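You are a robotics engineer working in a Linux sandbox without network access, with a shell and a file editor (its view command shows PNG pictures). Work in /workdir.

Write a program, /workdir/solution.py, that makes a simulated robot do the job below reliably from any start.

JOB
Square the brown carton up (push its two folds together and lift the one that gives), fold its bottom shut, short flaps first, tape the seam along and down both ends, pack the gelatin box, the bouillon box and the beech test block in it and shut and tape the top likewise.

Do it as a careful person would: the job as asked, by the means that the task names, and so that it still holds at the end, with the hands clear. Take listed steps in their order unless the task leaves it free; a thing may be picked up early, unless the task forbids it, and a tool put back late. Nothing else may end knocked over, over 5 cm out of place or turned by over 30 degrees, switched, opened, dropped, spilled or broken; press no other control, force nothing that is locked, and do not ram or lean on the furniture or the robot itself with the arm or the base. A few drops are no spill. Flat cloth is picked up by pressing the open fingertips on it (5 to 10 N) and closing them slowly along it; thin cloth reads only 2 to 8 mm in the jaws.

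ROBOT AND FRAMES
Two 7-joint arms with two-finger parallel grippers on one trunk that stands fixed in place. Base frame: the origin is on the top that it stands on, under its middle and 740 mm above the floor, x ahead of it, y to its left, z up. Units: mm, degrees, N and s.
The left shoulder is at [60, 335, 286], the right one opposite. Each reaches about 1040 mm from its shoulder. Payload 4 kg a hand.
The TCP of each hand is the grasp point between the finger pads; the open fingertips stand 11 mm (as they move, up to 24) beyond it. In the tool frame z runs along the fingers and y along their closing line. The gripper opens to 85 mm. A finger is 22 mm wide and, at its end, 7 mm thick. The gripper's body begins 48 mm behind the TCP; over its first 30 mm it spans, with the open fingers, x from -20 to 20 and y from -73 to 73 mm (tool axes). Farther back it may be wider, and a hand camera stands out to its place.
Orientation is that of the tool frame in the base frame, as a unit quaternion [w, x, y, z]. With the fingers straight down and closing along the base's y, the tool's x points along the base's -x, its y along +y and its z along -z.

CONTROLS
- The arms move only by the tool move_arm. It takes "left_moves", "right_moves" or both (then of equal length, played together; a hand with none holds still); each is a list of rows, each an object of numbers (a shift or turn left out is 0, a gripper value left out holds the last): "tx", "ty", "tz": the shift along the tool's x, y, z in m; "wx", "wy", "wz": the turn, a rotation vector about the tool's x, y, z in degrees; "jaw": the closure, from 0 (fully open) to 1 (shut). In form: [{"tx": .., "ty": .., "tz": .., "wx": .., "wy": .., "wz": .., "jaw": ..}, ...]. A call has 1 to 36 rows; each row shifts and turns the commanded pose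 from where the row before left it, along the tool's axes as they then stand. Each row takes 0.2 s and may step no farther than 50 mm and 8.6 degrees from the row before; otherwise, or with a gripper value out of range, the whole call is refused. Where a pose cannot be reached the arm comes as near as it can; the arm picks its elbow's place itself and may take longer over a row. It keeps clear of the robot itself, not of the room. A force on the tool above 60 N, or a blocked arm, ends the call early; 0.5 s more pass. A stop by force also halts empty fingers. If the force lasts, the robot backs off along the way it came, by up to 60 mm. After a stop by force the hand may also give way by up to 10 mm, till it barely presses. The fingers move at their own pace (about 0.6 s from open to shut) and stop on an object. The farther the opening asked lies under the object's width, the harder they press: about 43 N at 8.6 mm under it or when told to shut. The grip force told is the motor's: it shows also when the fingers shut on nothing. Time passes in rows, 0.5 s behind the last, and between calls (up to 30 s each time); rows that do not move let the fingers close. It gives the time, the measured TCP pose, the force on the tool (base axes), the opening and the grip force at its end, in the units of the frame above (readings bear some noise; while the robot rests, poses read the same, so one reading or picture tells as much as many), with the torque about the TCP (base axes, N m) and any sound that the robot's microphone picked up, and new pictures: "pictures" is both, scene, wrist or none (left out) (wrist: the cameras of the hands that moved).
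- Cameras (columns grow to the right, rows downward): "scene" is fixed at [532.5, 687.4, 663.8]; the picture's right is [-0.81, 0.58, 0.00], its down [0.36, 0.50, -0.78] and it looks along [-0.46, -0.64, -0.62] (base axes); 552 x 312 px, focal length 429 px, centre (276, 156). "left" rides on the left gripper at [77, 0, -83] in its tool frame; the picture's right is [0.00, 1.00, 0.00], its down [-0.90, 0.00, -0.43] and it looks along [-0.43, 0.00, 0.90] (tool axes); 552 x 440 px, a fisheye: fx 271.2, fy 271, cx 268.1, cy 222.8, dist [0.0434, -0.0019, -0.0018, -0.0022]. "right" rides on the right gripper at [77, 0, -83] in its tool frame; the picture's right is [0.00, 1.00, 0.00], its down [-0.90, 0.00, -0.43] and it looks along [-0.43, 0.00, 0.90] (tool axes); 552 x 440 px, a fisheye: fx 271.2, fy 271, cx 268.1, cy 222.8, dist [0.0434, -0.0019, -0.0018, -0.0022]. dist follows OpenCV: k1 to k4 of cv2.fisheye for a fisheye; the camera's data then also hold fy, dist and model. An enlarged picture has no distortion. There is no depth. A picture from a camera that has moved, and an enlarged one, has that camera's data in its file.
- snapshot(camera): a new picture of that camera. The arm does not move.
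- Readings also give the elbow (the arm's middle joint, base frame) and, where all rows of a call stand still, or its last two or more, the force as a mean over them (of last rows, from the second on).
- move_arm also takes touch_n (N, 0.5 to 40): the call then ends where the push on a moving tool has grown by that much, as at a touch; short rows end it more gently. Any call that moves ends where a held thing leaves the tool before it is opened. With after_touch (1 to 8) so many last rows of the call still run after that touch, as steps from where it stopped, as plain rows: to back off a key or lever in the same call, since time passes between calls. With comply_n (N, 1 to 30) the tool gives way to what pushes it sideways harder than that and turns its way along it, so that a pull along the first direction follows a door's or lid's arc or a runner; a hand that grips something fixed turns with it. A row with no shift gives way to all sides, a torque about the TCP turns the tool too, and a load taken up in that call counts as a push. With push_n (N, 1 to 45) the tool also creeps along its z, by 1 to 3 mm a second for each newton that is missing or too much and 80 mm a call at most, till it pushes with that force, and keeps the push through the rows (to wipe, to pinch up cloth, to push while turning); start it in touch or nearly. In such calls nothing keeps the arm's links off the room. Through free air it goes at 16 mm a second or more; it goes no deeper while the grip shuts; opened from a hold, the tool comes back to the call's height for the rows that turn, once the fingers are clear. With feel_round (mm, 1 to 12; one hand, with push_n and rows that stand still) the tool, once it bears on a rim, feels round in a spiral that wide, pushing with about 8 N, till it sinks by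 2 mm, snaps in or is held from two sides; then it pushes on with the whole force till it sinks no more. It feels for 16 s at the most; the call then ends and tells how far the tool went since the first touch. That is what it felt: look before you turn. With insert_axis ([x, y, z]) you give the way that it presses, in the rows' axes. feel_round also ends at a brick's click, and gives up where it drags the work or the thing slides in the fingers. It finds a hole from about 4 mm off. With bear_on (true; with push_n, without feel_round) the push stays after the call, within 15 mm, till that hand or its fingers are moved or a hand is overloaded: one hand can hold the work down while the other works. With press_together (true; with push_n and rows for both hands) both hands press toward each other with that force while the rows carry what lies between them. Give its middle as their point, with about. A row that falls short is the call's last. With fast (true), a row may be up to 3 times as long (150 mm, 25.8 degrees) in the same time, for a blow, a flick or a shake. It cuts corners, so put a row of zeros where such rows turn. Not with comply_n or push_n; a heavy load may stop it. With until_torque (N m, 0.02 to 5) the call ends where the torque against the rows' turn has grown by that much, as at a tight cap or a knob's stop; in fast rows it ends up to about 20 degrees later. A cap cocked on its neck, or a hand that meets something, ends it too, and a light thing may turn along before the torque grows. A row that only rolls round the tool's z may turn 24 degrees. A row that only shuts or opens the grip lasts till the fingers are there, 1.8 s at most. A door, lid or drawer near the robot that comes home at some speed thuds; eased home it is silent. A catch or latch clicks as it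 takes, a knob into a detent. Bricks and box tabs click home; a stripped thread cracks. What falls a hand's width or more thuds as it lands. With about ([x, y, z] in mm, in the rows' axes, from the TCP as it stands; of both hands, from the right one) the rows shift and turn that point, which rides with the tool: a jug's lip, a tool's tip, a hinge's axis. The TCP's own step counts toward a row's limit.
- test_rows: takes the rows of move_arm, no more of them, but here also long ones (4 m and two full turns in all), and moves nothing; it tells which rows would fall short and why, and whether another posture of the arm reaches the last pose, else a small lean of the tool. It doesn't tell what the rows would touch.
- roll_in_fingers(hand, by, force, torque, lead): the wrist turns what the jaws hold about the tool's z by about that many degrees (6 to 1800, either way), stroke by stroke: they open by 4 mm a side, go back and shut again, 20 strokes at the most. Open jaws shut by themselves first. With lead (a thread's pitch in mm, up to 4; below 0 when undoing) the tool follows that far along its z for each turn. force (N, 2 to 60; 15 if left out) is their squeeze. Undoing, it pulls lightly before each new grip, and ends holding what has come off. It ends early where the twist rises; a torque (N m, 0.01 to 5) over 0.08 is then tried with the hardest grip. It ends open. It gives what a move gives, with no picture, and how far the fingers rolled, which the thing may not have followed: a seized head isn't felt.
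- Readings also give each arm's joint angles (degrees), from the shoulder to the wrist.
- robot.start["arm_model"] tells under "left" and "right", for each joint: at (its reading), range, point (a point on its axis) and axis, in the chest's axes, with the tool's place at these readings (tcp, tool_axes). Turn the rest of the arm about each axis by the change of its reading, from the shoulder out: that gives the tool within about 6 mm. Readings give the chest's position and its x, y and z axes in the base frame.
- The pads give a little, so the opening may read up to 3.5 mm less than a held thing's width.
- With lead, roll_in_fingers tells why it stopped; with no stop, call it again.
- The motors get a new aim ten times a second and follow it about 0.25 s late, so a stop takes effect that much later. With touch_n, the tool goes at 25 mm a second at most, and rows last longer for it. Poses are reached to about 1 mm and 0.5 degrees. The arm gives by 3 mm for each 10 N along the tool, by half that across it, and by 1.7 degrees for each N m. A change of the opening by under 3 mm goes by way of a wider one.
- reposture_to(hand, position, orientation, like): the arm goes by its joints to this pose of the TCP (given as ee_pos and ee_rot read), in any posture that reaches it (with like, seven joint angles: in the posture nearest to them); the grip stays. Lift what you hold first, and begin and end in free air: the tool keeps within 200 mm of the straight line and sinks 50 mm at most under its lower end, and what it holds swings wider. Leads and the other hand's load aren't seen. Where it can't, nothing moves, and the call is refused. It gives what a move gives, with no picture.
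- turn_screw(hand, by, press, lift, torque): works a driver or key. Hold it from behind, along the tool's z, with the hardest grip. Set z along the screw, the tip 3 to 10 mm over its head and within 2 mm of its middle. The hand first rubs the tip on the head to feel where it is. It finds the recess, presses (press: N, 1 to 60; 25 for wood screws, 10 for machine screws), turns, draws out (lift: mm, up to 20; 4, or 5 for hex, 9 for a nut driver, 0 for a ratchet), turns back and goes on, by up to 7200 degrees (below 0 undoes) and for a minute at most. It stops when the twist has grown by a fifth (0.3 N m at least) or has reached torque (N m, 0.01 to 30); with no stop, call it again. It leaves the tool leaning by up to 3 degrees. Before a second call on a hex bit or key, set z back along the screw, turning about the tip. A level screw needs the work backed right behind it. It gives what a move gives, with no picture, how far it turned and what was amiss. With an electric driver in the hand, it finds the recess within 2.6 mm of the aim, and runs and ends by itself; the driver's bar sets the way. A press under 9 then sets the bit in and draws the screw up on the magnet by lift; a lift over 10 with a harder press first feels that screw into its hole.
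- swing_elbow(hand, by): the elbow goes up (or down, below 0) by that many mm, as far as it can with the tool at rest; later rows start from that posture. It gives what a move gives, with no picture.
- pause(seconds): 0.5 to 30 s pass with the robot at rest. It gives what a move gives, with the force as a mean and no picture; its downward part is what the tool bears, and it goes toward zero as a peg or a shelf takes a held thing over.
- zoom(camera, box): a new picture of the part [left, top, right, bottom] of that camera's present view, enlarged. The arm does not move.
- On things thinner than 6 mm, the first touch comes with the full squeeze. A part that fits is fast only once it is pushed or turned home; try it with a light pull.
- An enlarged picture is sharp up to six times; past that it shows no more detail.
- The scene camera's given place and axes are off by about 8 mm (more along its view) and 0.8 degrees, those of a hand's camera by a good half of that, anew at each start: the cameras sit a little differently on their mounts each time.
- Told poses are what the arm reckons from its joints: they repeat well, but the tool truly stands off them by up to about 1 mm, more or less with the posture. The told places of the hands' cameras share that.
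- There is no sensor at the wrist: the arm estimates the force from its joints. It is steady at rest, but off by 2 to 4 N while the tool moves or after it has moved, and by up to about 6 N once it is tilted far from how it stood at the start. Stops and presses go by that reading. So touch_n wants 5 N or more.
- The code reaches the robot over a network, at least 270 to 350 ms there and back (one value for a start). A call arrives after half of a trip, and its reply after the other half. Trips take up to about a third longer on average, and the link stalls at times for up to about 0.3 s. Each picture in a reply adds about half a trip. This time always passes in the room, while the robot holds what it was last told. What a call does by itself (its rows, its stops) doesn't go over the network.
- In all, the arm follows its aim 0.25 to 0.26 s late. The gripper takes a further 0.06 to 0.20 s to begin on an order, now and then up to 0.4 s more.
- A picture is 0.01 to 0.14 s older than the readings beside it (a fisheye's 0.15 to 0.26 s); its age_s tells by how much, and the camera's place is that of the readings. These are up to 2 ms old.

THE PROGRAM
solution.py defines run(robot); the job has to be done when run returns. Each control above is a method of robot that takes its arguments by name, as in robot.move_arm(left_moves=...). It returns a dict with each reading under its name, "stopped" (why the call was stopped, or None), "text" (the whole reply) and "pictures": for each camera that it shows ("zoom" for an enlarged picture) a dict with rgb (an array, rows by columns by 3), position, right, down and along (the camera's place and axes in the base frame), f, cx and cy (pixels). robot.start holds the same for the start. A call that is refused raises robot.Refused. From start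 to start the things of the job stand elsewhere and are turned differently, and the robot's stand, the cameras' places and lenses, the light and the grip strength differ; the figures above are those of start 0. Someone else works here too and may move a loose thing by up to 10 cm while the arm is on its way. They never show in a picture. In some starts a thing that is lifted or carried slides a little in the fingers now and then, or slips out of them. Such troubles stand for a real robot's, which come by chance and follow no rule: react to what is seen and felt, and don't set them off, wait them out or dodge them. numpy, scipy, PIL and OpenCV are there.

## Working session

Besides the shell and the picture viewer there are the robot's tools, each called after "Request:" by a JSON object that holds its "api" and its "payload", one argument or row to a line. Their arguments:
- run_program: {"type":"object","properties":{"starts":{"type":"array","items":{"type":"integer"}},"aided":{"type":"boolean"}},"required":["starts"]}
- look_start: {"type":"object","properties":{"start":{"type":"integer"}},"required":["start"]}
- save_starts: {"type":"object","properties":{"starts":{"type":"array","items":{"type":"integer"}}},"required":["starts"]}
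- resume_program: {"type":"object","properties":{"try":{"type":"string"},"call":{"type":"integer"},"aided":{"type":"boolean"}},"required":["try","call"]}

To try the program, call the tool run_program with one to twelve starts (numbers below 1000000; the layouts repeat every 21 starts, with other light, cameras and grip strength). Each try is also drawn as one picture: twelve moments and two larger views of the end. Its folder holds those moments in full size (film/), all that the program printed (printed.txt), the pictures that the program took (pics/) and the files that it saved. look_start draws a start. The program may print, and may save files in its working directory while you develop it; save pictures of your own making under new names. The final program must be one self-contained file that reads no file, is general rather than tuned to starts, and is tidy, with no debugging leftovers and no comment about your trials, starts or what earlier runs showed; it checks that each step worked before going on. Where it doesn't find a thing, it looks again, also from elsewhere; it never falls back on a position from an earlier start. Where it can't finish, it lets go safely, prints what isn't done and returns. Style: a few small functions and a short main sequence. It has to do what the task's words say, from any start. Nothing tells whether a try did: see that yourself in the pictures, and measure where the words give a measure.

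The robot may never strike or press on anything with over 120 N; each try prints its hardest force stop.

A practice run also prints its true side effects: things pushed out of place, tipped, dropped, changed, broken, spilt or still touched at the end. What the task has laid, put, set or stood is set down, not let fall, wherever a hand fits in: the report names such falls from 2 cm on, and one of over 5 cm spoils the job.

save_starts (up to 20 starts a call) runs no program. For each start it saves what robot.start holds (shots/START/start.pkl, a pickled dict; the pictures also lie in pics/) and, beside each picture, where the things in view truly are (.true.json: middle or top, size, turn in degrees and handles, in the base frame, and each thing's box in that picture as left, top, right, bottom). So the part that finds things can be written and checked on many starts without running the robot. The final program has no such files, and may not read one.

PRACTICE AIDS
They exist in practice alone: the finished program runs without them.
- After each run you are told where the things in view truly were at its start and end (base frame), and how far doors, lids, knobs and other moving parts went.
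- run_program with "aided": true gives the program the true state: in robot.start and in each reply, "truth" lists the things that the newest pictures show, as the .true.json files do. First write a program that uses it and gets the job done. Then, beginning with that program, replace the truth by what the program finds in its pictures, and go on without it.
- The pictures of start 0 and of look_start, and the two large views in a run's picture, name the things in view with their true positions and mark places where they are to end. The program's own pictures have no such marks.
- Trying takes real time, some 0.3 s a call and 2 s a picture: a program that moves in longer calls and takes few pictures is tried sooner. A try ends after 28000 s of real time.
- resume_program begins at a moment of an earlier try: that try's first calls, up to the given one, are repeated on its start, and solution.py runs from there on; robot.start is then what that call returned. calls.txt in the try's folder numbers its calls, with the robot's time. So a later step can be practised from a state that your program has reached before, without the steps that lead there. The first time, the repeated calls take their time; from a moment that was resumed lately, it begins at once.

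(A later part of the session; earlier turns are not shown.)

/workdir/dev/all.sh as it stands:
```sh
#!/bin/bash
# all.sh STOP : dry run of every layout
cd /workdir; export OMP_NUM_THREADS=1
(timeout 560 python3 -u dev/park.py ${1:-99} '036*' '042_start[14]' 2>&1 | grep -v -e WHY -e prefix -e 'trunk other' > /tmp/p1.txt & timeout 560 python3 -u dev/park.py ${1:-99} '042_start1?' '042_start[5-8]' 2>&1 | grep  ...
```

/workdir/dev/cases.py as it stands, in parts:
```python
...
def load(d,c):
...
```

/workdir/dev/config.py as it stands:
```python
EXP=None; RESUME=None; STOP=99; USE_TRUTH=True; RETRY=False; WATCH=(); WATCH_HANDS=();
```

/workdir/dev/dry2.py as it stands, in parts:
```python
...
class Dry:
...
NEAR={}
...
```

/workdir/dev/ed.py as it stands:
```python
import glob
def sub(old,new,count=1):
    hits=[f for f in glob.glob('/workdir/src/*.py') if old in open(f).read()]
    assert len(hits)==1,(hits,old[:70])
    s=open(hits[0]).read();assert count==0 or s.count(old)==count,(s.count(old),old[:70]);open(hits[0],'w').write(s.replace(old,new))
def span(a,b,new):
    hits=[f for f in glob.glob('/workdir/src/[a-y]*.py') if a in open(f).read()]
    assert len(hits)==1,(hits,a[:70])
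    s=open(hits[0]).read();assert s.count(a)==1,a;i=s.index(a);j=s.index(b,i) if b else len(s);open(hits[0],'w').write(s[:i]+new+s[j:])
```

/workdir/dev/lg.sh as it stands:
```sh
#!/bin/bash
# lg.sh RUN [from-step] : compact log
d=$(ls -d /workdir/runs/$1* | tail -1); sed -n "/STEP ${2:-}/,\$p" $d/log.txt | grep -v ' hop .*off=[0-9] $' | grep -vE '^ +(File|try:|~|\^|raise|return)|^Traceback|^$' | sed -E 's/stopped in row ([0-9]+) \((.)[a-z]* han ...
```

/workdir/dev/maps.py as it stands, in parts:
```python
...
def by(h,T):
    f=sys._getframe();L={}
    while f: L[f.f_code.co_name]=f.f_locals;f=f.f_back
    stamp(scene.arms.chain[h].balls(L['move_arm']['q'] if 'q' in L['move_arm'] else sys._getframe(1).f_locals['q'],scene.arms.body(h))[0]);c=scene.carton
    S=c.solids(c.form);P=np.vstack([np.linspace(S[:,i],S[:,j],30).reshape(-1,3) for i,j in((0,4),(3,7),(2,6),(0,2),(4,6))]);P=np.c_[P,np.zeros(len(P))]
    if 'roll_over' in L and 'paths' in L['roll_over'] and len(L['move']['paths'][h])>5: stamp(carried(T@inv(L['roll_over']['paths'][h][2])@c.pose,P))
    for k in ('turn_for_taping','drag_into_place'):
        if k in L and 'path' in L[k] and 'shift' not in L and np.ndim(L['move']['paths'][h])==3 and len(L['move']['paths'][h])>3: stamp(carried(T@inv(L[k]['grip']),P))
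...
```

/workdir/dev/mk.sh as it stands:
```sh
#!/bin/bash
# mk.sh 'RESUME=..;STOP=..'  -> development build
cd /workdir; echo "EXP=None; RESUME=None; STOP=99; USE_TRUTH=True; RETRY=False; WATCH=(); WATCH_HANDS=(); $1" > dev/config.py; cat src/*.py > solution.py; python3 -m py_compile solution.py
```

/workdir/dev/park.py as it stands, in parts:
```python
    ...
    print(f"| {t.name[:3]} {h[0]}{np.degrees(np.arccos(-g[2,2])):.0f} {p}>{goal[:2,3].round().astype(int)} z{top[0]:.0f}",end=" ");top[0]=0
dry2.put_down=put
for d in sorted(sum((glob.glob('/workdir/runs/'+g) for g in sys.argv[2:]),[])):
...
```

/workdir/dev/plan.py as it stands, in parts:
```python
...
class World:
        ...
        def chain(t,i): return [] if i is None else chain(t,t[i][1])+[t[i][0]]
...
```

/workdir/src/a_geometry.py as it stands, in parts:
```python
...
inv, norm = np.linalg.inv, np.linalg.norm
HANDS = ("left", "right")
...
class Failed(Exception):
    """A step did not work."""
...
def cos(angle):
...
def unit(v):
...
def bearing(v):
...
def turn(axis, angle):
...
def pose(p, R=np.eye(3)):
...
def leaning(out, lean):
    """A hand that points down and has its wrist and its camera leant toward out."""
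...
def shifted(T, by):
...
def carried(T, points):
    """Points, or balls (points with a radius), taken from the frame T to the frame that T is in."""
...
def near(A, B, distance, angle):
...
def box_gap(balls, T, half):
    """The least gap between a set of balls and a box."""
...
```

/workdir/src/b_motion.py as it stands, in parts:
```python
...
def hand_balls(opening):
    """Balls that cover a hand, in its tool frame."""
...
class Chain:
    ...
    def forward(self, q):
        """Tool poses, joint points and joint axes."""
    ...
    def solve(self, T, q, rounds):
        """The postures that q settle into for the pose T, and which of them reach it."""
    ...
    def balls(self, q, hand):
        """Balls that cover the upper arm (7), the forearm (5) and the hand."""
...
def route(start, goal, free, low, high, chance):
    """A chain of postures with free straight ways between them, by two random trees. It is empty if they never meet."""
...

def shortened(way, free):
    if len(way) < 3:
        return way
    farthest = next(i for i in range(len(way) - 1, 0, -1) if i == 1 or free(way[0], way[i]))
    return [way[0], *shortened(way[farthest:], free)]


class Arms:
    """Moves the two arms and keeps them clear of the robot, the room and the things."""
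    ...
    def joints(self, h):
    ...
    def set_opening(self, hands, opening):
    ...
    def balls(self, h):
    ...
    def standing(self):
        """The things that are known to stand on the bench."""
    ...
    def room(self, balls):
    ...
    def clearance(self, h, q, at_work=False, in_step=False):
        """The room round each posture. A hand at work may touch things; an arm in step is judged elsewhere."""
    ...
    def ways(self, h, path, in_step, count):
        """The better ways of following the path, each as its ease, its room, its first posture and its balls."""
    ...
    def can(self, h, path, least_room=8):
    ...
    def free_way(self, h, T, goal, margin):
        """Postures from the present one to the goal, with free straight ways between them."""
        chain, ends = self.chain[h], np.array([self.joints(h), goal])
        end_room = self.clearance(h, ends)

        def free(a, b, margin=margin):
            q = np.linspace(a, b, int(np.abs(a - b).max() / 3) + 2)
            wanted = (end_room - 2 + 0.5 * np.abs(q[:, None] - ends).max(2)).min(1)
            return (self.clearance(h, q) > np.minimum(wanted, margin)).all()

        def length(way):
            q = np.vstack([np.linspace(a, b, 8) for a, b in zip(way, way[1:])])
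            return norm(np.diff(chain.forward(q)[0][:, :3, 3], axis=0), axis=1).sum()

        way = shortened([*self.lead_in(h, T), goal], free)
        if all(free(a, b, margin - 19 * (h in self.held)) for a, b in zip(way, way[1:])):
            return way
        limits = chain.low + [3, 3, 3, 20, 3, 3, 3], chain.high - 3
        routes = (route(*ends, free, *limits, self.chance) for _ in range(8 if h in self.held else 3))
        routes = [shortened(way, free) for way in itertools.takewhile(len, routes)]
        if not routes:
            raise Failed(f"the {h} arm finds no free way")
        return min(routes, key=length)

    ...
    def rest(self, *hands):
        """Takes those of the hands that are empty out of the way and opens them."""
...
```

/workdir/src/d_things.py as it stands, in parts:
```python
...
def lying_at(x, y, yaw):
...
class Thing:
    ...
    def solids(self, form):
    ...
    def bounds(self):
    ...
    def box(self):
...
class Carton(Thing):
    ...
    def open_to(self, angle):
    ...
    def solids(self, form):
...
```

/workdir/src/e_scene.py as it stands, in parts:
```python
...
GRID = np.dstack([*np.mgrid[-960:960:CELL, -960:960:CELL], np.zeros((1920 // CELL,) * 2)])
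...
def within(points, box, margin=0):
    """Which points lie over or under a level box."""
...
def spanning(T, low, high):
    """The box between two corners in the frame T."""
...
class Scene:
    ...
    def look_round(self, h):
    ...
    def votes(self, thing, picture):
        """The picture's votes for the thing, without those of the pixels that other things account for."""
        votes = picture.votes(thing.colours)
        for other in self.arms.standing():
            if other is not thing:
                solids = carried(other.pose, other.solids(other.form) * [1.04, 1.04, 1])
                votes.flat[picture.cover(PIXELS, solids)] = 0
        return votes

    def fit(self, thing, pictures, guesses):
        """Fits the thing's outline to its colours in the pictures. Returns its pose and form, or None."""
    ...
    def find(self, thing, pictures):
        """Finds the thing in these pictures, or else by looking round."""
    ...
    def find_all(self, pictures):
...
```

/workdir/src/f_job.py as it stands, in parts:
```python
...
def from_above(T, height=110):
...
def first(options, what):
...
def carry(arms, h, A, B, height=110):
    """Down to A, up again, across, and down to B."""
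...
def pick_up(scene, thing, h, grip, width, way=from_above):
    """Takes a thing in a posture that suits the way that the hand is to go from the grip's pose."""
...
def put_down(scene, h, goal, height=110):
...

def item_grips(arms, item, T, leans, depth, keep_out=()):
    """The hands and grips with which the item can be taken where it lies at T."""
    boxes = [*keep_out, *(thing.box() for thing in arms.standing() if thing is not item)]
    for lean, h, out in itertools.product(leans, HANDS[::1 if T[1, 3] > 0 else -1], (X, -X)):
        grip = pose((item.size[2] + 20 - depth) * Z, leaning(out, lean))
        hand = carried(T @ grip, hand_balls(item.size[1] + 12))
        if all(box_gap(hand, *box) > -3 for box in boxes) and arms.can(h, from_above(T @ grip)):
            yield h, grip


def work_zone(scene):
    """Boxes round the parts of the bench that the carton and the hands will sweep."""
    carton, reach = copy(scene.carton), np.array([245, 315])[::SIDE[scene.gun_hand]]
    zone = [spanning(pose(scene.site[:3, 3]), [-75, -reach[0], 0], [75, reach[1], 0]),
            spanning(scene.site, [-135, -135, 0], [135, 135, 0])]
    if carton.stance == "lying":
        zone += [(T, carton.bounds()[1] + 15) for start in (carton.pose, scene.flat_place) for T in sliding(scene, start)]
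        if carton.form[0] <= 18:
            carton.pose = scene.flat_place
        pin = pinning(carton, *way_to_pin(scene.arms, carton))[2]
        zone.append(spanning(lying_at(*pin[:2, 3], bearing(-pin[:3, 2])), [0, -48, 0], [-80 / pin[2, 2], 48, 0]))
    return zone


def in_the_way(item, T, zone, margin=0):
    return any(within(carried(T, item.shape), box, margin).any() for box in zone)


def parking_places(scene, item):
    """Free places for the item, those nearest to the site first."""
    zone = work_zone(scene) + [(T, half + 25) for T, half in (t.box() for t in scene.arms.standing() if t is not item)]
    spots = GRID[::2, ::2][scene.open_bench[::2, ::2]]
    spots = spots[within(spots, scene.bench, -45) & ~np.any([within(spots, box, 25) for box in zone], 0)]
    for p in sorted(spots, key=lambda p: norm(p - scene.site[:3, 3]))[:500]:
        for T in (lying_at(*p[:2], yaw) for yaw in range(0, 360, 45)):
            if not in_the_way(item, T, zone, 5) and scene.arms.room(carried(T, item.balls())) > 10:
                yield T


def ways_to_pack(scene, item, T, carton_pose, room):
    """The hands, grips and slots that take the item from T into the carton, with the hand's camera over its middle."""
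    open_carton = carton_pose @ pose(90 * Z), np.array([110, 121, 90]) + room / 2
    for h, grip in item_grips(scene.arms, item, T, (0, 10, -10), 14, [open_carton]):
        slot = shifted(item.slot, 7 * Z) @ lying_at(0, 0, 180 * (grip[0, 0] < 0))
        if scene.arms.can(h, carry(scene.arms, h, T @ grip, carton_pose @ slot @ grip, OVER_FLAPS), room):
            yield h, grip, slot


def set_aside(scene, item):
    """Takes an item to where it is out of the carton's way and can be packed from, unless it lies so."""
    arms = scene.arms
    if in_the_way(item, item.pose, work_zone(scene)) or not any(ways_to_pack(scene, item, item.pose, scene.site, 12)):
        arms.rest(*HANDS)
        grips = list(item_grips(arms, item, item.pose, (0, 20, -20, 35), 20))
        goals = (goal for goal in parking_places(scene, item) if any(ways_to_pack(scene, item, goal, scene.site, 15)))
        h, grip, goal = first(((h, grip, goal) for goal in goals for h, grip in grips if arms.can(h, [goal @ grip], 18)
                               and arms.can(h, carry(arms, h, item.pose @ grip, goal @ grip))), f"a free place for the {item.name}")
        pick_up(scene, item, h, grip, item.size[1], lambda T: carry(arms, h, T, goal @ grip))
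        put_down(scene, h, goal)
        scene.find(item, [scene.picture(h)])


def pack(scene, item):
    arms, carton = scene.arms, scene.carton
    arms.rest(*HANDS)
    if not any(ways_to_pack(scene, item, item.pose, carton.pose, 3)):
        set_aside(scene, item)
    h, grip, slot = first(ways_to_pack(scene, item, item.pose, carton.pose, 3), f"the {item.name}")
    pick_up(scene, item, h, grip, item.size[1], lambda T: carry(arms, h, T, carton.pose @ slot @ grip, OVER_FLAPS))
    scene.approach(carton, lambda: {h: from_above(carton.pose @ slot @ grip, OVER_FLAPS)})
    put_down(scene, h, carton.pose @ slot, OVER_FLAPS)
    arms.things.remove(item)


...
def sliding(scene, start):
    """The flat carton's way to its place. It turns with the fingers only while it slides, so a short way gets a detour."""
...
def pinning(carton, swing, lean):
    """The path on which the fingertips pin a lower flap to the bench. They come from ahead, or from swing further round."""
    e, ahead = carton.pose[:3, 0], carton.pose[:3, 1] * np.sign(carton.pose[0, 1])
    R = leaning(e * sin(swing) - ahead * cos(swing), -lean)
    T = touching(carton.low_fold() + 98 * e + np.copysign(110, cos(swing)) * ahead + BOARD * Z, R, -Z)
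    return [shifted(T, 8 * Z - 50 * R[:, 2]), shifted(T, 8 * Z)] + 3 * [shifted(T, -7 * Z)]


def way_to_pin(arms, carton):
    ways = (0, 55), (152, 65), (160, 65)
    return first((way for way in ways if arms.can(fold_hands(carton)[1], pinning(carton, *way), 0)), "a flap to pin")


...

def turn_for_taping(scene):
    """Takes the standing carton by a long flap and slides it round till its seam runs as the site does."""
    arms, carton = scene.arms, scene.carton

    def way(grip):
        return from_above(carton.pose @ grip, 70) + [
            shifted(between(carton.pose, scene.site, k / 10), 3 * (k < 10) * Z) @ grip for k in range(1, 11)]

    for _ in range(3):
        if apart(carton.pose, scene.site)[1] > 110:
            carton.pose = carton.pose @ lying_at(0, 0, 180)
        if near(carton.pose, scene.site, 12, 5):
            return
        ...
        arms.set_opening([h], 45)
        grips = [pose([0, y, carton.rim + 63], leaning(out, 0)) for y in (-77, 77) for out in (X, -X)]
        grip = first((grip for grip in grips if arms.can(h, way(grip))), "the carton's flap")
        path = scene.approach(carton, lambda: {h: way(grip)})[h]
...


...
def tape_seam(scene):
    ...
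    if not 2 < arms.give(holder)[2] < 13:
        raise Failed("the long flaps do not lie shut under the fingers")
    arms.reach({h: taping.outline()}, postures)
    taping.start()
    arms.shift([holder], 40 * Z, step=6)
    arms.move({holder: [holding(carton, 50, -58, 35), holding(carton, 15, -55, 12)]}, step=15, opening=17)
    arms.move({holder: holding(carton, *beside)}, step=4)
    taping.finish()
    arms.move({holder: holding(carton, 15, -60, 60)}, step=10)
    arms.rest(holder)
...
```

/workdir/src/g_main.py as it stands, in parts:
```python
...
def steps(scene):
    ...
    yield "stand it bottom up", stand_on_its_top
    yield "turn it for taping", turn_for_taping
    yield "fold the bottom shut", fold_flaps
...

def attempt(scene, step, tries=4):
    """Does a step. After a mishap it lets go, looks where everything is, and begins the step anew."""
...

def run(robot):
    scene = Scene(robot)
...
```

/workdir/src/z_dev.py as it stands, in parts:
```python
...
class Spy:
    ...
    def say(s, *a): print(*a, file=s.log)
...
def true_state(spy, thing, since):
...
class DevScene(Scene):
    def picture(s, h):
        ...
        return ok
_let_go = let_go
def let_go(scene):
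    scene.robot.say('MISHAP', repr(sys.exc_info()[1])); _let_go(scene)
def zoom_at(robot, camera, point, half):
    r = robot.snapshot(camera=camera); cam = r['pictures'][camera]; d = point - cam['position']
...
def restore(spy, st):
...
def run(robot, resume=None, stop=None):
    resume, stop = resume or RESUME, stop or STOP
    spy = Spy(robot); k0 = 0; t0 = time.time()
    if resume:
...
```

View /tmp/s.png

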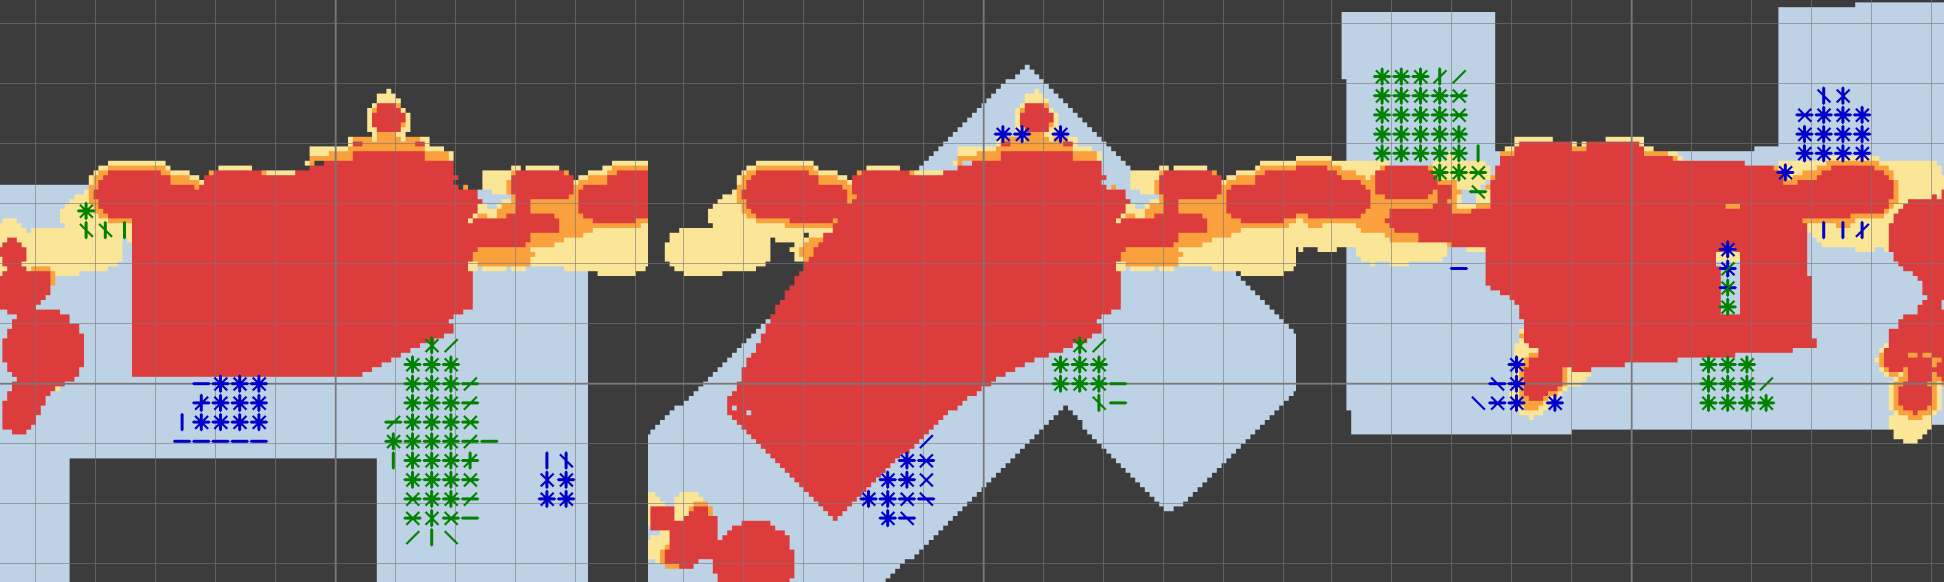

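```bash
cd /workdir; python3 - <<'E'
import sys; sys.path.insert(0,'dev')
from ed import *
span('def work_zone(scene):','def ways_to_pack','''def work_zone(scene):
    """Boxes round the parts of the bench that the carton and the hands will sweep before the packing is done."""
    carton, site = copy(scene.carton), pose(scene.site[:3, 3])
    zone = [spanning(site, [-138, -138, 0], [138, 138, 0])]
    if carton.stance != "upright":
        zone += [spanning(site, [0, -135, 0], [180, 135, 0]), spanning(site, [-45, -600, 0], [140, 600, 0])]
    if carton.stance == "lying":
        zone += [(T, carton.bounds()[1] + 15) for start in (carton.pose, scene.flat_place) for T in sliding(scene, start)]
        if carton.form[0] <= 18:
            carton.pose = scene.flat_place
        pin = pinning(carton, *way_to_pin(scene.arms, carton))[2]
        zone.append(spanning(lying_at(*pin[:2, 3], bearing(-pin[:3, 2])), [0, -50, 0], [-95 / pin[2, 2], 50, 0]))
    return zone


def in_the_way(item, T, zone, margin=0):
    return any(within(carried(T, item.shape), box, margin).any() for box in zone)


def free_places(scene, item):
    """Places for the item outside the work zone, those nearest to the trunk first, as both arms reach there."""
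    zone = work_zone(scene) + [(T, half + 25) for T, half in (t.box() for t in scene.arms.standing() if t is not item)]
    spots = GRID[::2, ::2][(scene.open_bench & (norm(GRID - scene.site[:3, 3], axis=2) < 470))[::2, ::2]]
    spots = spots[within(spots, scene.bench, -45) & ~np.any([within(spots, box, 25) for box in zone], 0)]
    for p, yaw in itertools.product(sorted(spots, key=norm), range(0, 180, 45)):
        T = lying_at(*p[:2], yaw)
        if not in_the_way(item, T, zone, 5) and scene.arms.room(carried(T, item.balls())) > 10:
            yield T


''')
span('def set_aside(scene, item):','def pack(scene','''def shift_item(scene, item, places):
    """Takes the item to the first of the places that a hand can carry it to."""
    arms = scene.arms
    arms.rest(*HANDS)
    grips = list(item_grips(arms, item, item.pose, (0, 20, -20, 35), 20))
    goals = (place @ lying_at(0, 0, yaw) for place in places for yaw in (0, 180))
    h, grip, goal = first(((h, grip, goal) for goal in goals for h, grip in grips if arms.can(h, [goal @ grip], 18)
                           and arms.can(h, carry(arms, h, item.pose @ grip, goal @ grip))), f"a free place for the {item.name}")
    pick_up(scene, item, h, grip, item.size[1], lambda T: carry(arms, h, T, goal @ grip))
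    put_down(scene, h, goal)
    scene.find(item, [scene.picture(h)])


def places_to_pack_from(scene, item, carton_pose):
    return (T for T in free_places(scene, item) if any(ways_to_pack(scene, item, T, carton_pose, 15)))


def set_aside(scene, item):
    """Takes an item out of the carton's way, if possible to where it can be packed from."""
    if in_the_way(item, item.pose, work_zone(scene)):
        shift_item(scene, item, itertools.chain(places_to_pack_from(scene, item, scene.site), free_places(scene, item)))


''')
sub('''        set_aside(scene, item)
    h, grip, slot''','''        shift_item(scene, item, places_to_pack_from(scene, item, carton.pose))
    h, grip, slot''')
E
bash dev/mk.sh ''; bash dev/all.sh | sed -E 's/7h.-tap:-?[0-9]+//; s/reached 18 call//; s/ \| tap l45//g' | grep -v '^ NEAR *$'
```

```text
_start0 | gel l0 [58 -194]>[-48 -112] | bou r35 [163 -244]>[-64 96] | bee l0 [262 -198]>[0 -176] | gel l0 [-48 -112] | bou r0 [-64 96] | bee l0 [0 -176]  359 clock 975 real 27
 NEAR 2hr-bee:15 3hl-gel:4  13hl-bee:0
start12 | gel l0 [84 -158]>[0 -176] | bou r20 [301 -28]>[-112 80] | bee l20 [194 -124]>[144 -256] | gel l0 [0 -176]>[32 -128] | gel l0 [32 -128] | bou r10 [-112 80] FAILED 15 pack the beech test block Failed('no arm can reach a free place for the beech test block')
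reached 15 call 281 clock 762 real 212
 NEAR 11cr-bee:15
start14 | gel l35 [200 307]>[-32 -128] | bou l20 [179 178]>[-32 -208] | bee l35 [11 238]>[416 304] | tap r68 | gel l0 [-32 -128]>[213 120] | bou l0 [-32 -208]>[211 55] | bee l0 [416 304]>[283 88] | tap r45  358 clock 991 real 45
 NEAR 2hl-gel:8  13hl-bou:-1
start16 | bou l0 [110 -173]>[-96 -160] | bee r20 [254 -210]>[-32 144] | gel l0 [0 -208] | bou l0 [-96 -160] | bee r0 [-32 144]  331 clock 911 real 22
start19 | gel l0 [92 -200]>[-16 -128] | bou l0 [175 42]>[-80 -208] | bee l20 [331 -94]>[32 -224] | gel l0 [-16 -128] | bou l10 [-80 -208] | bee l20 [32 -224]>[0 -112] | bee l0 [0 -112]  386 clock 1037 real 52
 NEAR 3hl-gel:12 13hl-bou:1
_start2 | gel l0 [316 239]>[-16 -128] | bou r0 [60 139]>[416 272] | bee l35 [118 230]>[432 -320] | tap r68 | gel l0 [-16 -128]>[213 120] | bou l0 [416 272]>[211 55] | bee r0 [432 -320]>[283 88] | tap r58  365 clock 1023 real 59
_start3 | gel l20 [280 -80]>[-16 -128] | bou l0 [112 -178]>[-48 -240] | bee r0 [322 48]>[-144 80] | gel l0 [-16 -128] | bou l0 [-48 -240]>[0 -128] | bou l10 [0 -128] | bee r10 [-144 80]  391 clock 1059 real 93
_start9 | gel l0 [69 -102]>[-48 -112] | bou r0 [207 -64]>[-48 112] | bee l0 [209 -169]>[16 -160] | gel l0 [-48 -112] | bou r0 [-48 112] | bee l0 [16 -160]  351 clock 964 real 49
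 NEAR 3hl-gel:4  13hl-bee:0
_start1 
start10 | gel l0 [100 -170]>[-16 -128] | bou r0 [196 -2]>[-160 96] | bee l20 [302 76]>[-32 -224] | gel l0 [-16 -128] | bou r0 [-160 96] | bee l20 [-32 -224]>[0 -112] | bee l0 [0 -112]  380 clock 1033 real 68
 NEAR 3hl-gel:7
start11 | bou l20 [127 -229]>[-64 -112] | bee r20 [216 -94]>[-64 96] | gel l10 [-5 -224] | bou l0 [-64 -112] | bee r0 [-64 96]  339 clock 919 real 28
start13 | gel l0 [82 -146]>[-16 -128] | bou r20 [154 -77]>[-192 112] | bee r20 [344 4]>[-128 32] | gel l0 [-16 -128] | bou r0 [-192 112] | bee r20 [-128 32]>[0 112] | bee r0 [0 112]  368 clock 1005 real 80
start15 | gel l0 [151 -93]>[-48 -112] | bou r20 [252 -159]>[-64 96] | bee l20 [144 -243]>[-144 -96] | gel l0 [-48 -112] | bou r0 [-64 96] | bee l10 [-144 -96]  355 clock 974 real 25
 NEAR 3hl-gel:7 
start17 | gel l0 [98 -121]>[-16 -128] | bou r0 [217 14]>[-160 96] | bee l20 [312 72]>[32 -192] | gel l0 [-16 -128] | bou r0 [-160 96] | bee l20 [32 -192]>[0 -112] | bee l0 [0 -112]  377 clock 1025 real 71
 NEAR 3hl-gel:4 13hl-bee:0
start18 | gel l0 [132 -175]>[-16 -128] | bou r0 [278 -70]>[-160 96] | bee l20 [132 -54]>[-32 -224] | gel l0 [-16 -128] | bou r0 [-160 96] | bee l20 [-32 -224]>[0 -112] | bee l0 [0 -112]  374 clock 1022 real 65
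 NEAR 3hl-gel:7
_start5 | gel l0 [93 -117]>[-16 -128] | bou r0 [332 -12]>[-160 96] | bee l20 [222 10]>[32 -192] | gel l0 [-16 -128] | bou r0 [-160 96] | bee l20 [32 -192]>[0 -112] FAILED 15 pack the beech test block Failed('the left arm finds no free way')
reached 15 call 280 clock 772 real 57
 NEAR 3hl-gel:4 13hl-bee:0
_start6 | gel l0 [50 -136]>[-48 -112] | bou r35 [191 -244]>[-64 144] | bee l0 [162 -70]>[0 -176] | gel l0 [-48 -112] | bou r0 [-64 144] | bee l0 [0 -176]  346 clock 952 real 28
 NEAR 3hl-gel:4  13hl-bee:0
_start7 | gel l20 [80 -136]>[-16 -128] | bou r0 [188 42]>[-160 96] | bee l20 [326 56]>[32 -224] | gel l0 [-16 -128] | bou r0 [-160 96] FAILED 15 pack the beech test block Failed('the left arm finds no free way')
reached 15 call 281 clock 771 real 83
 NEAR 3hl-gel:12
_start8 | gel l0 [130 -168]>[-16 -128] | bou r0 [168 10]>[-160 96] | bee l20 [232 -69]>[32 -192] 
```

```bash
cd /workdir; export OMP_NUM_THREADS=1; cat > /tmp/t.py <<'E'
import sys;sys.path.insert(0,'/workdir/dev')
import dry2
from dry2 import *
_f=Arms.free_way
def fw(s,h,T,goal,margin):
    t0=time.time()
    try: return _f(s,h,T,goal,margin)
    finally:
        if time.time()-t0>4:
            P=s.chain[h].forward(np.array([s.joints(h),goal]))[1]
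            print('SLOW',round(time.time()-t0),h,'held',h in s.held,s.aim[h][:3,3].round(),'->',T[:3,3].round(),s.joints(h).round(),goal.round(),'elbow',P[:,3].round().tolist(),'room',s.clearance(h,np.array([s.joints(h),goal])),flush=True)
Arms.free_way=fw
d=sys.argv[1];st=pickle.load(open(f'/workdir/runs/{d}/state01.pkl','rb'))
run(Dry(st['start'],st['reply']),(d,1),16)
E
(timeout 400 python3 /tmp/t.py 042_start1 > /tmp/a1.txt 2>&1 & timeout 200 python3 /tmp/t.py 042_start5;  timeout 200 python3 /tmp/t.py 042_start7; wait; cat /tmp/a1.txt)
```

```text
SLOW 7 left held True [-269.  480.  141.] -> [108. -86. 432.] [-100.   36.   31.  119.   34.   49. -134.] [  -4.  -19.  -45.  111.  -59.   69. -121.] elbow [[11.0, 576.0, 624.0], [-79.0, 327.0, 683.0]] room [109.6   2.8]
SLOW 8 left held False [   0. -112.  139.] -> [   0. -112.  151.] [  80.   50.  -47.   82. -141.  -84.    2.] [ 70.  35. -42.  99.  28.  57.  12.] elbow [[123.0, 19.0, 562.0], [149.0, 106.0, 631.0]] room [45.6 34.7]
FAILED 15 pack the beech test block Failed('the left arm finds no free way')
reached 15 call 280 clock 772 real 90
SLOW 4 left held True [-262.  478.  141.] -> [108. -86. 432.] [-100.   36.   30.  120.   35.   49. -135.] [  -5.  -19.  -45.  111.  -60.   69. -121.] elbow [[13.0, 573.0, 626.0], [-80.0, 326.0, 683.0]] room [109.6   2.8]
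SLOW 10 left held False [350. 420. 380.] -> [  32. -224.  145.] [ 79. -21.  71.  96.  20.  91. -54.] [  79.   41.  -38.   92. -127.  -56.  -95.] elbow [[40.0, 475.0, 681.0], [118.0, 62.0, 605.0]] room [170.4  24.1]
FAILED 15 pack the beech test block Failed('the left arm finds no free way')
reached 15 call 279 clock 767 real 96
reached 16 call 292 clock 780 real 35
```

```bash
cd /workdir; python3 - <<'E'
import sys; sys.path.insert(0,'dev')
from ed import *
span('def free_places(scene, item):','def ways_to_pack','''def free_places(scene, item):
    """Places for the item outside the work zone and a hand's width from other things, the nearest first."""
    zone = work_zone(scene) + [(T, half + [25, 40, 0]) for T, half in (t.box() for t in scene.arms.standing() if t is not item)]
    spots = GRID[::2, ::2][(scene.open_bench & (norm(GRID - scene.site[:3, 3], axis=2) < 470))[::2, ::2]]
    spots = spots[within(spots, scene.bench, -45) & ~np.any([within(spots, box, 32) for box in zone], 0)]
    for p, yaw in itertools.product(sorted(spots, key=lambda p: norm(p - item.pose[:3, 3])), range(0, 180, 45)):
        T = lying_at(*p[:2], yaw)
        if not in_the_way(item, T, zone, 5) and scene.arms.room(carried(T, item.balls())) > 10:
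            yield T


def open_carton(T, room):
    """The box round the upright carton at T with its long flaps spread."""
    return T @ pose(90 * Z), np.array([110, 121, 90]) + room / 2


''')
sub('''    open_carton = carton_pose @ pose(90 * Z), np.array([110, 121, 90]) + room / 2
''','')
sub('14, [open_carton]):','14, [open_carton(carton_pose, room)]):')
sub('''        shift_item(scene, item, itertools.chain(places_to_pack_from(scene, item, scene.site), free_places(scene, item)))''',
'''        in_reach = (T for T in free_places(scene, item)
                    if any(item_grips(scene.arms, item, T, (0, 20, -20), 20, [open_carton(scene.site, 40)])))
        shift_item(scene, item, itertools.chain(places_to_pack_from(scene, item, scene.site), in_reach))''')
sub('''        routes = (route(*ends, free, *limits, self.chance) for _ in range(8 if h in self.held else 3))
        routes = [shortened(way, free) for way in itertools.takewhile(len, routes)]''',
'''        out, back = (list(way_up(chain, q, free)) for q in ends)
        routes = (route(out[-1], back[-1], free, *limits, self.chance) for _ in range(8 if h in self.held else 3))
        routes = [shortened(out + way + back[::-1], free) for way in itertools.takewhile(len, routes)]''')
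sub('''def shortened(way, free):''','''def way_up(chain, q, free):
    """Postures that lift the hand straight up out of the things on the bench, as far as that is free."""
    T = chain.forward(q[None])[0][0]
    yield q
    for height in np.arange(40, 340 - T[2, 3], 40):
        (higher,), (reached,) = chain.solve(shifted(T, height * Z), q[None], 10)
        if not reached or not free(q, higher):
            return
        yield (q := higher)


def shortened(way, free):''')
E
cat > dev/all.sh <<'E'
#!/bin/bash
# all.sh STOP [runs] : dry run of every layout
cd /workdir; export OMP_NUM_THREADS=1; S=${1:-99}; shift; R=${@:-$(cd runs; ls -d 036* 042*)}
echo $R | tr ' ' '\n' | xargs -P2 -I{} sh -c "timeout 400 python3 dev/park.py $S {} 2>&1 | grep -v -e WHY -e prefix -e 'trunk other' | tr '\n' ' '; echo" > /tmp/p1.txt
sed -E 's/ +/ /g; s/\[ /[/g; s/tap (l|r)([0-9]+) [^z]*z/tap \1\2 z/g; s/>\[(198 -111|263 -113|230 -41|213 120|211 55|283 88)\]//g; s/ z[0-9]+//g; s/7h.-tap:-?[0-9]+//; s/reached 18 call//; s/ \| tap l45//g; s/NEAR *$//; s/clock//' /tmp/p1.txt
E
bash dev/mk.sh ''; bash dev/all.sh 99 036_start0 036_start2 036_start3 036_start12 042_start5 042_start7
```

```text
_start2 | gel l0 [316 239]>[416 288] | bou l20 [60 139]>[416 400] | bee l35 [118 230]>[512 400] | tap r68 | gel l0 [416 288] | bou l0 [416 400] | bee l0 [512 400] | tap r58  357  1001 real 69 NEAR 3hl-bou:13  
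_start0 | gel l20 [58 -194]>[32 -208] | bou l0 [163 -244]>[-32 -128] | bee l20 [262 -198]>[-112 -192] | gel l0 [32 -208] | bou l0 [-32 -128] | bee l0 [-112 -192]  369  995 real 74 NEAR 2hl-gel:14  
start12 | gel l0 [84 -158]>[16 -176] FAILED 2 move the bouillon box out of the way Failed('no arm can reach a free place for the bouillon box') reached 2 call 44  125 real 40 
_start3 | gel l20 [280 -80]>[-16 -128] FAILED 2 move the bouillon box out of the way Failed('no arm can reach a free place for the bouillon box') reached 2 call 36  108 real 59 
_start5 | gel l0 [93 -117]>[0 -144] | bou r0 [332 -12]>[-192 96] | bee l20 [222 10]>[-48 -256] | gel l10 [0 -144] | bou r0 [-192 96] FAILED 15 pack the beech test block Failed('the left arm finds no free way') reached 15 call 268  752 real 140 
_start7 | gel l0 [80 -136]>[16 -176] | bou r0 [188 42]>[-192 96] | bee l35 [326 56]>[-48 -272] | gel l10 [16 -176] | bou r0 [-192 96] | bee l20 [-48 -272]>[-16 -176] | bee l10 [-16 -176]  380  1039 real 136 
```

```bash
cd /workdir; export OMP_NUM_THREADS=1; cat > /tmp/t2.py <<'E'
import sys;sys.path.insert(0,'/workdir/dev')
from dry2 import *
for d in ('036_start3',):
    st=pickle.load(open(f'/workdir/runs/{d}/state01.pkl','rb'))
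    scene=restore(Spy(Dry(st['start'],st['reply'])),st); c=scene.carton; c.pose=scene.flat_place; c.open_to(27); arms=scene.arms
    for it in scene.items: arms.things.remove(it)
    arms.rest(*HANDS); arms.set_opening(HANDS,0)
    for way in ((0,55),(25,55),(40,55),(50,55),(60,55),(40,50),(-30,55)):
        P=pinning(c,*way); w=arms.ways('right',P,True,200); B=carried(P[2],hand_balls(0)); g=[]
        for a in (22,27,33,45,60,75,90,110,125,143):
            cc=copy(c); cc.open_to(a); S=carried(cc.pose,cc.solids(cc.form))
            gs=[]
            for k,s in enumerate(S):
                if s[:,2].max()<6: continue
                E=np.array([s[4]-s[0],s[2]-s[0],s[1]-s[0]]); gs.append(box_gap(B,pose(s.mean(0),unit(E).T),norm(E,axis=1)/2))
            g.append(round(min(gs)))
        print(way,[round(x) for x in w[0][:2]] if w else None,'gap to panels',g,'cam',B[11].round())
E
python3 /tmp/t2.py & timeout 400 python3 /tmp/t.py 042_start5; wait
```

```text
(0, 55) [297, 114] gap to panels [-3, 2, 10, 24, 13, 13, 15, 13, 15, 28] cam [374. -87. 142.  20.]
(25, 55) [315, 86] gap to panels [-12, -6, 2, 5, 4, 9, 10, 8, 10, 26] cam [ 370. -108.  142.   20.]
(40, 55) [319, 78] gap to panels [-15, -9, -1, -4, -15, -8, 4, 1, 4, 19] cam [ 363. -119.  142.   20.]
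(50, 55) [318, 90] gap to panels [-16, -9, -2, -3, -18, -12, -1, -5, -1, 13] cam [ 357. -125.  142.   20.]
(60, 55) [318, 93] gap to panels [-16, -10, -2, -3, -17, -12, -10, -12, -6, -2] cam [ 350. -130.  142.   20.]
(40, 50) [319, 79] gap to panels [-16, -10, -2, -4, -19, -8, -6, -9, -1, 14] cam [ 353. -110.  146.   20.]
(-30, 55) [265, 70] gap to panels [-1, 5, 15, 19, 6, 7, 8, 6, 3, -2] cam [368. -62. 142.  20.]
SLOW 5 left held False [350. 420. 380.] -> [ -48. -256.  145.] [ 79. -21.  71.  96.  20.  91. -54.] [  78.   57.  -54.   65. -136.  -78.  -37.] elbow [[40.0, 475.0, 681.0], [140.0, -12.0, 518.0]] room [170.4  22.5]
reached 16 call 302 clock 831 real 84
```

```bash
cd /workdir; bash dev/lg.sh 050_start0 6 | head -10; ls runs/050_start2/film; grep -n -E '#(10[3-9]|11[0-4]) ' runs/050_start2/log.txt | cut -c1-150 | grep hop
```

```text
STEP 6 square it up: call 149 clock 419 real 552
see carton [153, 154] q=[0.92, 0.01] at [209.7 -14.] 91.0 [26. 0. 0.] ERR [-6.7 0.3] -0.0 true [27.3 0. 0.]
 #155 t=440 l[216.1 203.6 68.8] F[-2 -2 1] w=0.0/34 r[336.9 -82.7 34.5] F[2 1 0] w=0.0/33
 #156 t=442 r[337.1 -82.5 25.5] F[2 -2 16] w=0.0/33
 #157 t=447 l[221. -23.9 132.1] F[-1 2 1] w=0.0/35
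 #158 t=449 l[222.1 -40. 118.9] F[-1 2 2] w=0.0/34 TOUCH l7
 #159 t=452 l[214.8 124.5 147.3] F[0 0 -1] w=0.0/34
 #160 t=454 l[214.4 124. 207.8] F[-1 0 -1] w=0.0/35 r[337.3 -82.8 40.7] F[3 -1 -2] w=0.0/33
 #161 t=455 r[378.5 -82. 68.9] F[5 2 0] w=0.0/32
 #162 t=465 hop r[358 -277 436] q=[51 1 41 82 1 101 -37] off=10 
00_0s.png
01_28s.png
02_52s.png
03_89s.png
04_118s.png
05_142s.png
06_183s.png
07_216s.png
08_271s.png
09_338s.png
10_404s.png
11_493s.png
104:  #103 t=311 hop r[ 232 -209  152] q=[ -33   66  -92  120 -145  -79   10] off=1 
105:  #104 t=316 hop l[-39 104 466] q=[ 53 -54 -26 112 -19  69 -88] off=1 
106:  #105 t=321 hop l[ 69 111  53] q=[  20  -91 -112  135  -39   39  -82] off=2 
```

View /workdir/runs/050_start2/film.png

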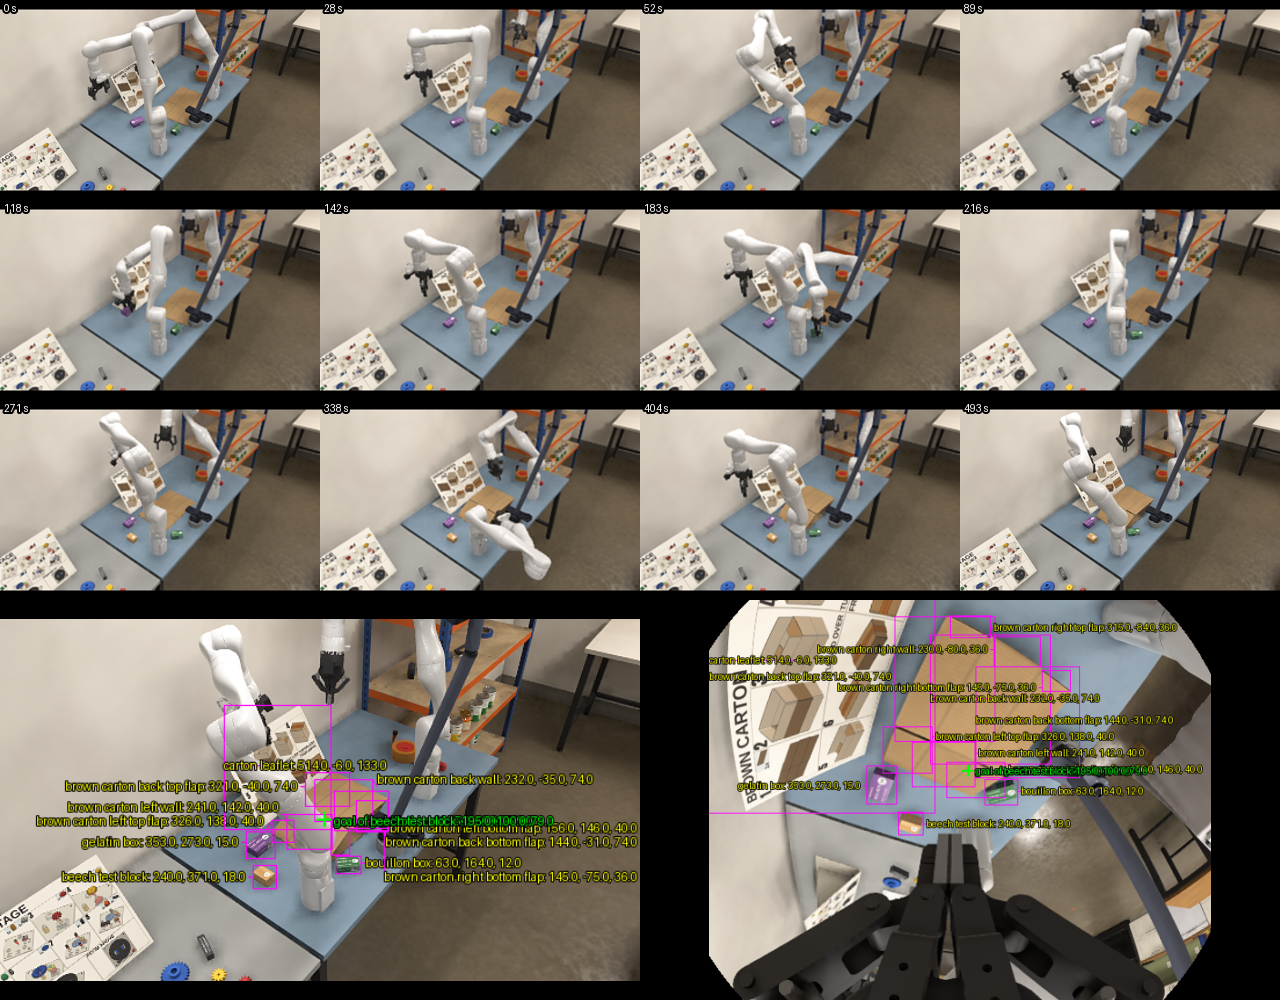

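```bash
cd /workdir; python3 - <<'E'
import sys; sys.path.insert(0,'dev')
from ed import *
sub('''        pin = pinning(carton, *way_to_pin(scene.arms, carton))[2]
        zone.append(spanning(lying_at(*pin[:2, 3], bearing(-pin[:3, 2])), [0, -50, 0], [-95 / pin[2, 2], 50, 0]))
''','''        hand = carried(np.array(pinning(carton, *way_to_pin(scene.arms, carton))[:3]), hand_balls(0)).reshape(-1, 4)
        zone += [(lying_at(x, y, 0), np.full(3, min(r, 28) + 12)) for x, y, z, r in hand if z - r < 37]
''')
sub('[180, 135, 0]','[155, 135, 0]')
sub('within(spots, scene.bench, -45)','within(spots, scene.bench, -36)')
sub('within(spots, box, 32)','within(spots, box, 25)')
sub('norm(p - item.pose[:3, 3])','norm(p - scene.site[:3, 3])')
sub("from other things, the nearest first.","from other things, those near the site first.")
sub('ways = (0, 55), (152, 65), (160, 65)','ways = (0, 52), (152, 58), (152, 62), (152, 65), (160, 65)')
sub('np.copysign(110, cos(swing))','np.copysign(112, cos(swing))')
E
cat >> dev/park.py <<'E'
E
sed -i 's/^dry2.put_down=put/dry2.put_down=put\n_sq=dry2.square_up\ndef sq(scene): print("| pin",way_to_pin(scene.arms,scene.carton),end=" ");_sq(scene)\ndry2.square_up=sq/' dev/park.py; sed -i 's/s\/clock\/\//s\/clock\/\/; s\/\\| pin \\(0, 52\\)\/|\//' dev/all.sh
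bash dev/mk.sh ''; bash dev/all.sh 99 036_start0 036_start2 036_start3 036_start12 042_start5 042_start7 036_start14 042_start4
```

```text
_start0 | gel l0 [58 -194]>[16 -160] | bou l0 [163 -244]>[-96 -96] | bee r35 [262 -198]>[-80 -208] | | gel l0 [16 -160] | bou l0 [-96 -96] | bee l0 [-80 -208]  366  996 real 29 
_start2 | gel l20 [316 239]>[432 272] | bou l20 [60 139]>[464 384] | bee r20 [118 230]>[0 224] | pin (152, 65) | tap r68 | gel l0 [432 272] | bou l0 [464 384] | bee r0 [0 224] | tap r58  366  1000 real 44 
_start3 | gel l0 [280 -80]>[0 -176] FAILED 2 move the bouillon box out of the way Failed('no arm can reach a free place for the bouillon box') reached 2 call 35  108 real 29 
start12 | gel l0 [84 -158]>[16 -176] FAILED 2 move the bouillon box out of the way Failed('no arm can reach a free place for the bouillon box') reached 2 call 44  125 real 21 
_start5 | gel l0 [93 -117]>[16 -176] | bou r0 [332 -12]>[-176 96] | bee l0 [222 10]>[416 -16] | | gel l10 [16 -176] | bou r0 [-176 96] | bee r0 [416 -16]  345  961 real 40 NEAR 6hr-bee:5 11cl-bee:13 11cr-bee:-1 
_start7 | gel l0 [80 -136]>[16 -176] | bou r0 [188 42]>[-176 96] | bee l0 [326 56]>[416 -16] | | gel l10 [16 -176] | bou r0 [-176 96] | bee r0 [416 -16]  359  992 real 40 NEAR 6hr-bee:5 11cl-bee:13 11cr-bee:-1 
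start14 | gel l35 [200 307]>[432 304] | bou l20 [179 178]>[-32 -112] | pin (152, 65) | tap r68 | gel l0 [432 304] | bou l0 [-32 -112] | bee r10 [11 238] | tap r45  352  970 real 35 
_start4 | gel l0 [106 -142]>[16 -176] | bou r0 [256 -90]>[-176 96] | bee l0 [348 48]>[416 -16] | | gel l10 [16 -176] | bou r0 [-176 96] | bee r0 [416 -16]  348  973 real 40 NEAR 6hr-bee:5 11cl-bee:13 11cr-bee:-1 
```

```bash
cd /workdir; python3 - <<'E'
import sys; sys.path.insert(0,'dev')
from ed import *
span('def item_grips(arms','def work_zone','''def item_grips(arms, item, T, leans, depth, room=8, carton_pose=None):
    """The hands and grips with which the item can be taken at T, also with the open carton at carton_pose."""
    boxes = [thing.box() for thing in arms.standing() if thing is not item]
    if carton_pose is not None:
        boxes.append((shifted(carton_pose, 90 * Z), np.array([110, 121, 90]) + room / 2))
    for lean, h, out in itertools.product(leans, HANDS[::1 if T[1, 3] > 0 else -1], (X, -X)):
        grip = pose((item.size[2] + 20 - depth) * Z, leaning(out, lean))
        hand = carried(T @ grip, hand_balls(item.size[1] + 12))
        if all(box_gap(hand, *box) > -3 for box in boxes) and arms.can(h, from_above(T @ grip), room):
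            yield h, grip


''')
span('def open_carton(T, room):','def ways_to_pack','')
sub('14, [open_carton(carton_pose, room)]):','14, room, carton_pose):')
sub('''        in_reach = (T for T in free_places(scene, item)
                    if any(item_grips(scene.arms, item, T, (0, 20, -20), 20, [open_carton(scene.site, 40)])))''',
'''        in_reach = (T for T in free_places(scene, item, 950) if any(item_grips(scene.arms, item, T, (0, 20), 20, 40, scene.site)))''')
sub('def free_places(scene, item):','def free_places(scene, item, radius):')
sub('axis=2) < 470))','axis=2) < radius))')
sub('for T in free_places(scene, item) if any(ways','for T in free_places(scene, item, 470) if any(ways')
E
bash dev/mk.sh ''; bash dev/all.sh 99 036_start3 036_start12
```

```text
start12 | gel l0 [84 -158]>[16 -176] | bou l20 [301 -28]>[-144 352] | bee r0 [194 -124]>[416 -16] | | gel l10 [16 -176] | bou l10 [-144 352] | bee r0 [416 -16]  362  1004 real 35 NEAR 6hr-bee:5 11cl-bee:13 11cr-bee:-1 
_start3 | gel l0 [280 -80]>[0 -176] | bou l0 [112 -178]>[-208 624] | bee l0 [322 48]>[416 -16] | | gel l10 [0 -176] | bou l0 [-208 624] | bee r0 [416 -16]  353  972 real 60 NEAR 2hl-tap:6 6hr-bee:5 11cl-bee:13 11cr-bee:-1 14hl-tap:0 
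```

```bash
cd /workdir; python3 - <<'E'
import sys; sys.path.insert(0,'dev')
from ed import *
sub('''        raise Failed("the long flaps do not lie shut under the fingers")
''','''        raise Failed("the long flaps do not lie shut under the fingers")
    shut = copy(carton)
    shut.form = np.array([carton.form[0], 90, 90])
    found = scene.fit(shut, [scene.picture(holder)], [carton.pose]) if not scene.robot.dry else None
    if found: scene.robot.say('SHUT', found[0][:2, 3], bearing(found[0][:3, 0]), found[1], 'had', carton.pose[:2, 3], bearing(carton.pose[:3, 0]), scene.quality)
    if found: tr = true_state(scene.robot, carton, scene.robot.n); tr and scene.robot.say('   true', tr[0][:2, 3], bearing(tr[0][:3, 0]), tr[1])
''')
sub("            if other is not thing:\n","            if other.name != thing.name:\n")
sub('''def turn_for_taping(scene):
    """Takes the standing carton by a long flap and slides it round till its seam runs as the site does."""''',
'''def slide_to_site(scene, slack=1):
    """Takes the standing carton by a long flap and slides it round till it stands as the site does."""''')
sub('near(carton.pose, scene.site, 12, 5)','near(carton.pose, scene.site, 12 * slack, 5 * slack)')
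sub('''        grips = [pose([0, y, carton.rim + 63], leaning(out, 0)) for y in (-77, 77) for out in (X, -X)]
''','''        grips = [pose([0, 77 * side, carton.rim], turn(X, side * carton.form[2])) @ pose(63 * Z, leaning(out, 0))
                 for side in (-1, 1) for out in (X, -X)]
''')
sub('yield "turn it for taping", turn_for_taping','yield "turn it for taping", slide_to_site')
span('def attempt(scene','def run(robot)','''def recover(scene):
    """Lets go, looks where everything is, and puts right what has strayed."""
    let_go(scene)
    if scene.site is not None:
        scene.find_all([picture for h in HANDS for picture in scene.look_round(h)])
        for item in scene.items:
            if item in scene.arms.things:
                set_aside(scene, item)
        if scene.carton.stance != "lying" and scene.carton.form[2] < 70:
            slide_to_site(scene, 2)


def attempt(scene, step, tries=4):
    """Does a step, and begins it anew after a mishap."""
    for k in range(tries):
        try:
            if k:
                recover(scene)
            return step(scene)
        except (Failed, scene.robot.Refused) as mishap:
            if k == tries - 1:
                raise
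            print(f"Trying again: {mishap}.")


''')
p='/workdir/src/z_dev.py'; s=open(p).read()
s=s.replace('''_let_go = let_go
def let_go(scene):
    scene.robot.say('MISHAP', repr(sys.exc_info()[1])); _let_go(scene)
''','''_print = print
def print(*a, **k):
    if a and str(a[0]).startswith('Trying again'): SPY[0].say('MISHAP', a[0][14:], *[f.name for f in traceback.extract_tb(sys.exc_info()[2])][1:])
    _print(*a, **k)
SPY = [None]
''').replace("spy = Spy(robot); k0 = 0","spy = SPY[0] = Spy(robot); k0 = 0")
open(p,'w').write(s)
E
sed -i 's/turn_for_taping/slide_to_site/' dev/maps.py
bash dev/mk.sh 'USE_TRUTH=False;RETRY=2'; bash dev/all.sh 99 036_start0 036_start14
```

```text
_start0 | gel l0 [58 -194]>[16 -160] | bou l0 [163 -244]>[-96 -96] | bee r35 [262 -198]>[-80 -208] | | gel l0 [16 -160] | bou l0 [-96 -96] | bee l0 [-80 -208]  366  996 real 28 
start14 | gel l35 [200 307]>[432 304] | bou l20 [179 178]>[-32 -112] | pin (152, 65) | tap r68 | gel l0 [432 304] | bou l0 [-32 -112] | bee r10 [11 238] | tap r45  345  951 real 38 
```

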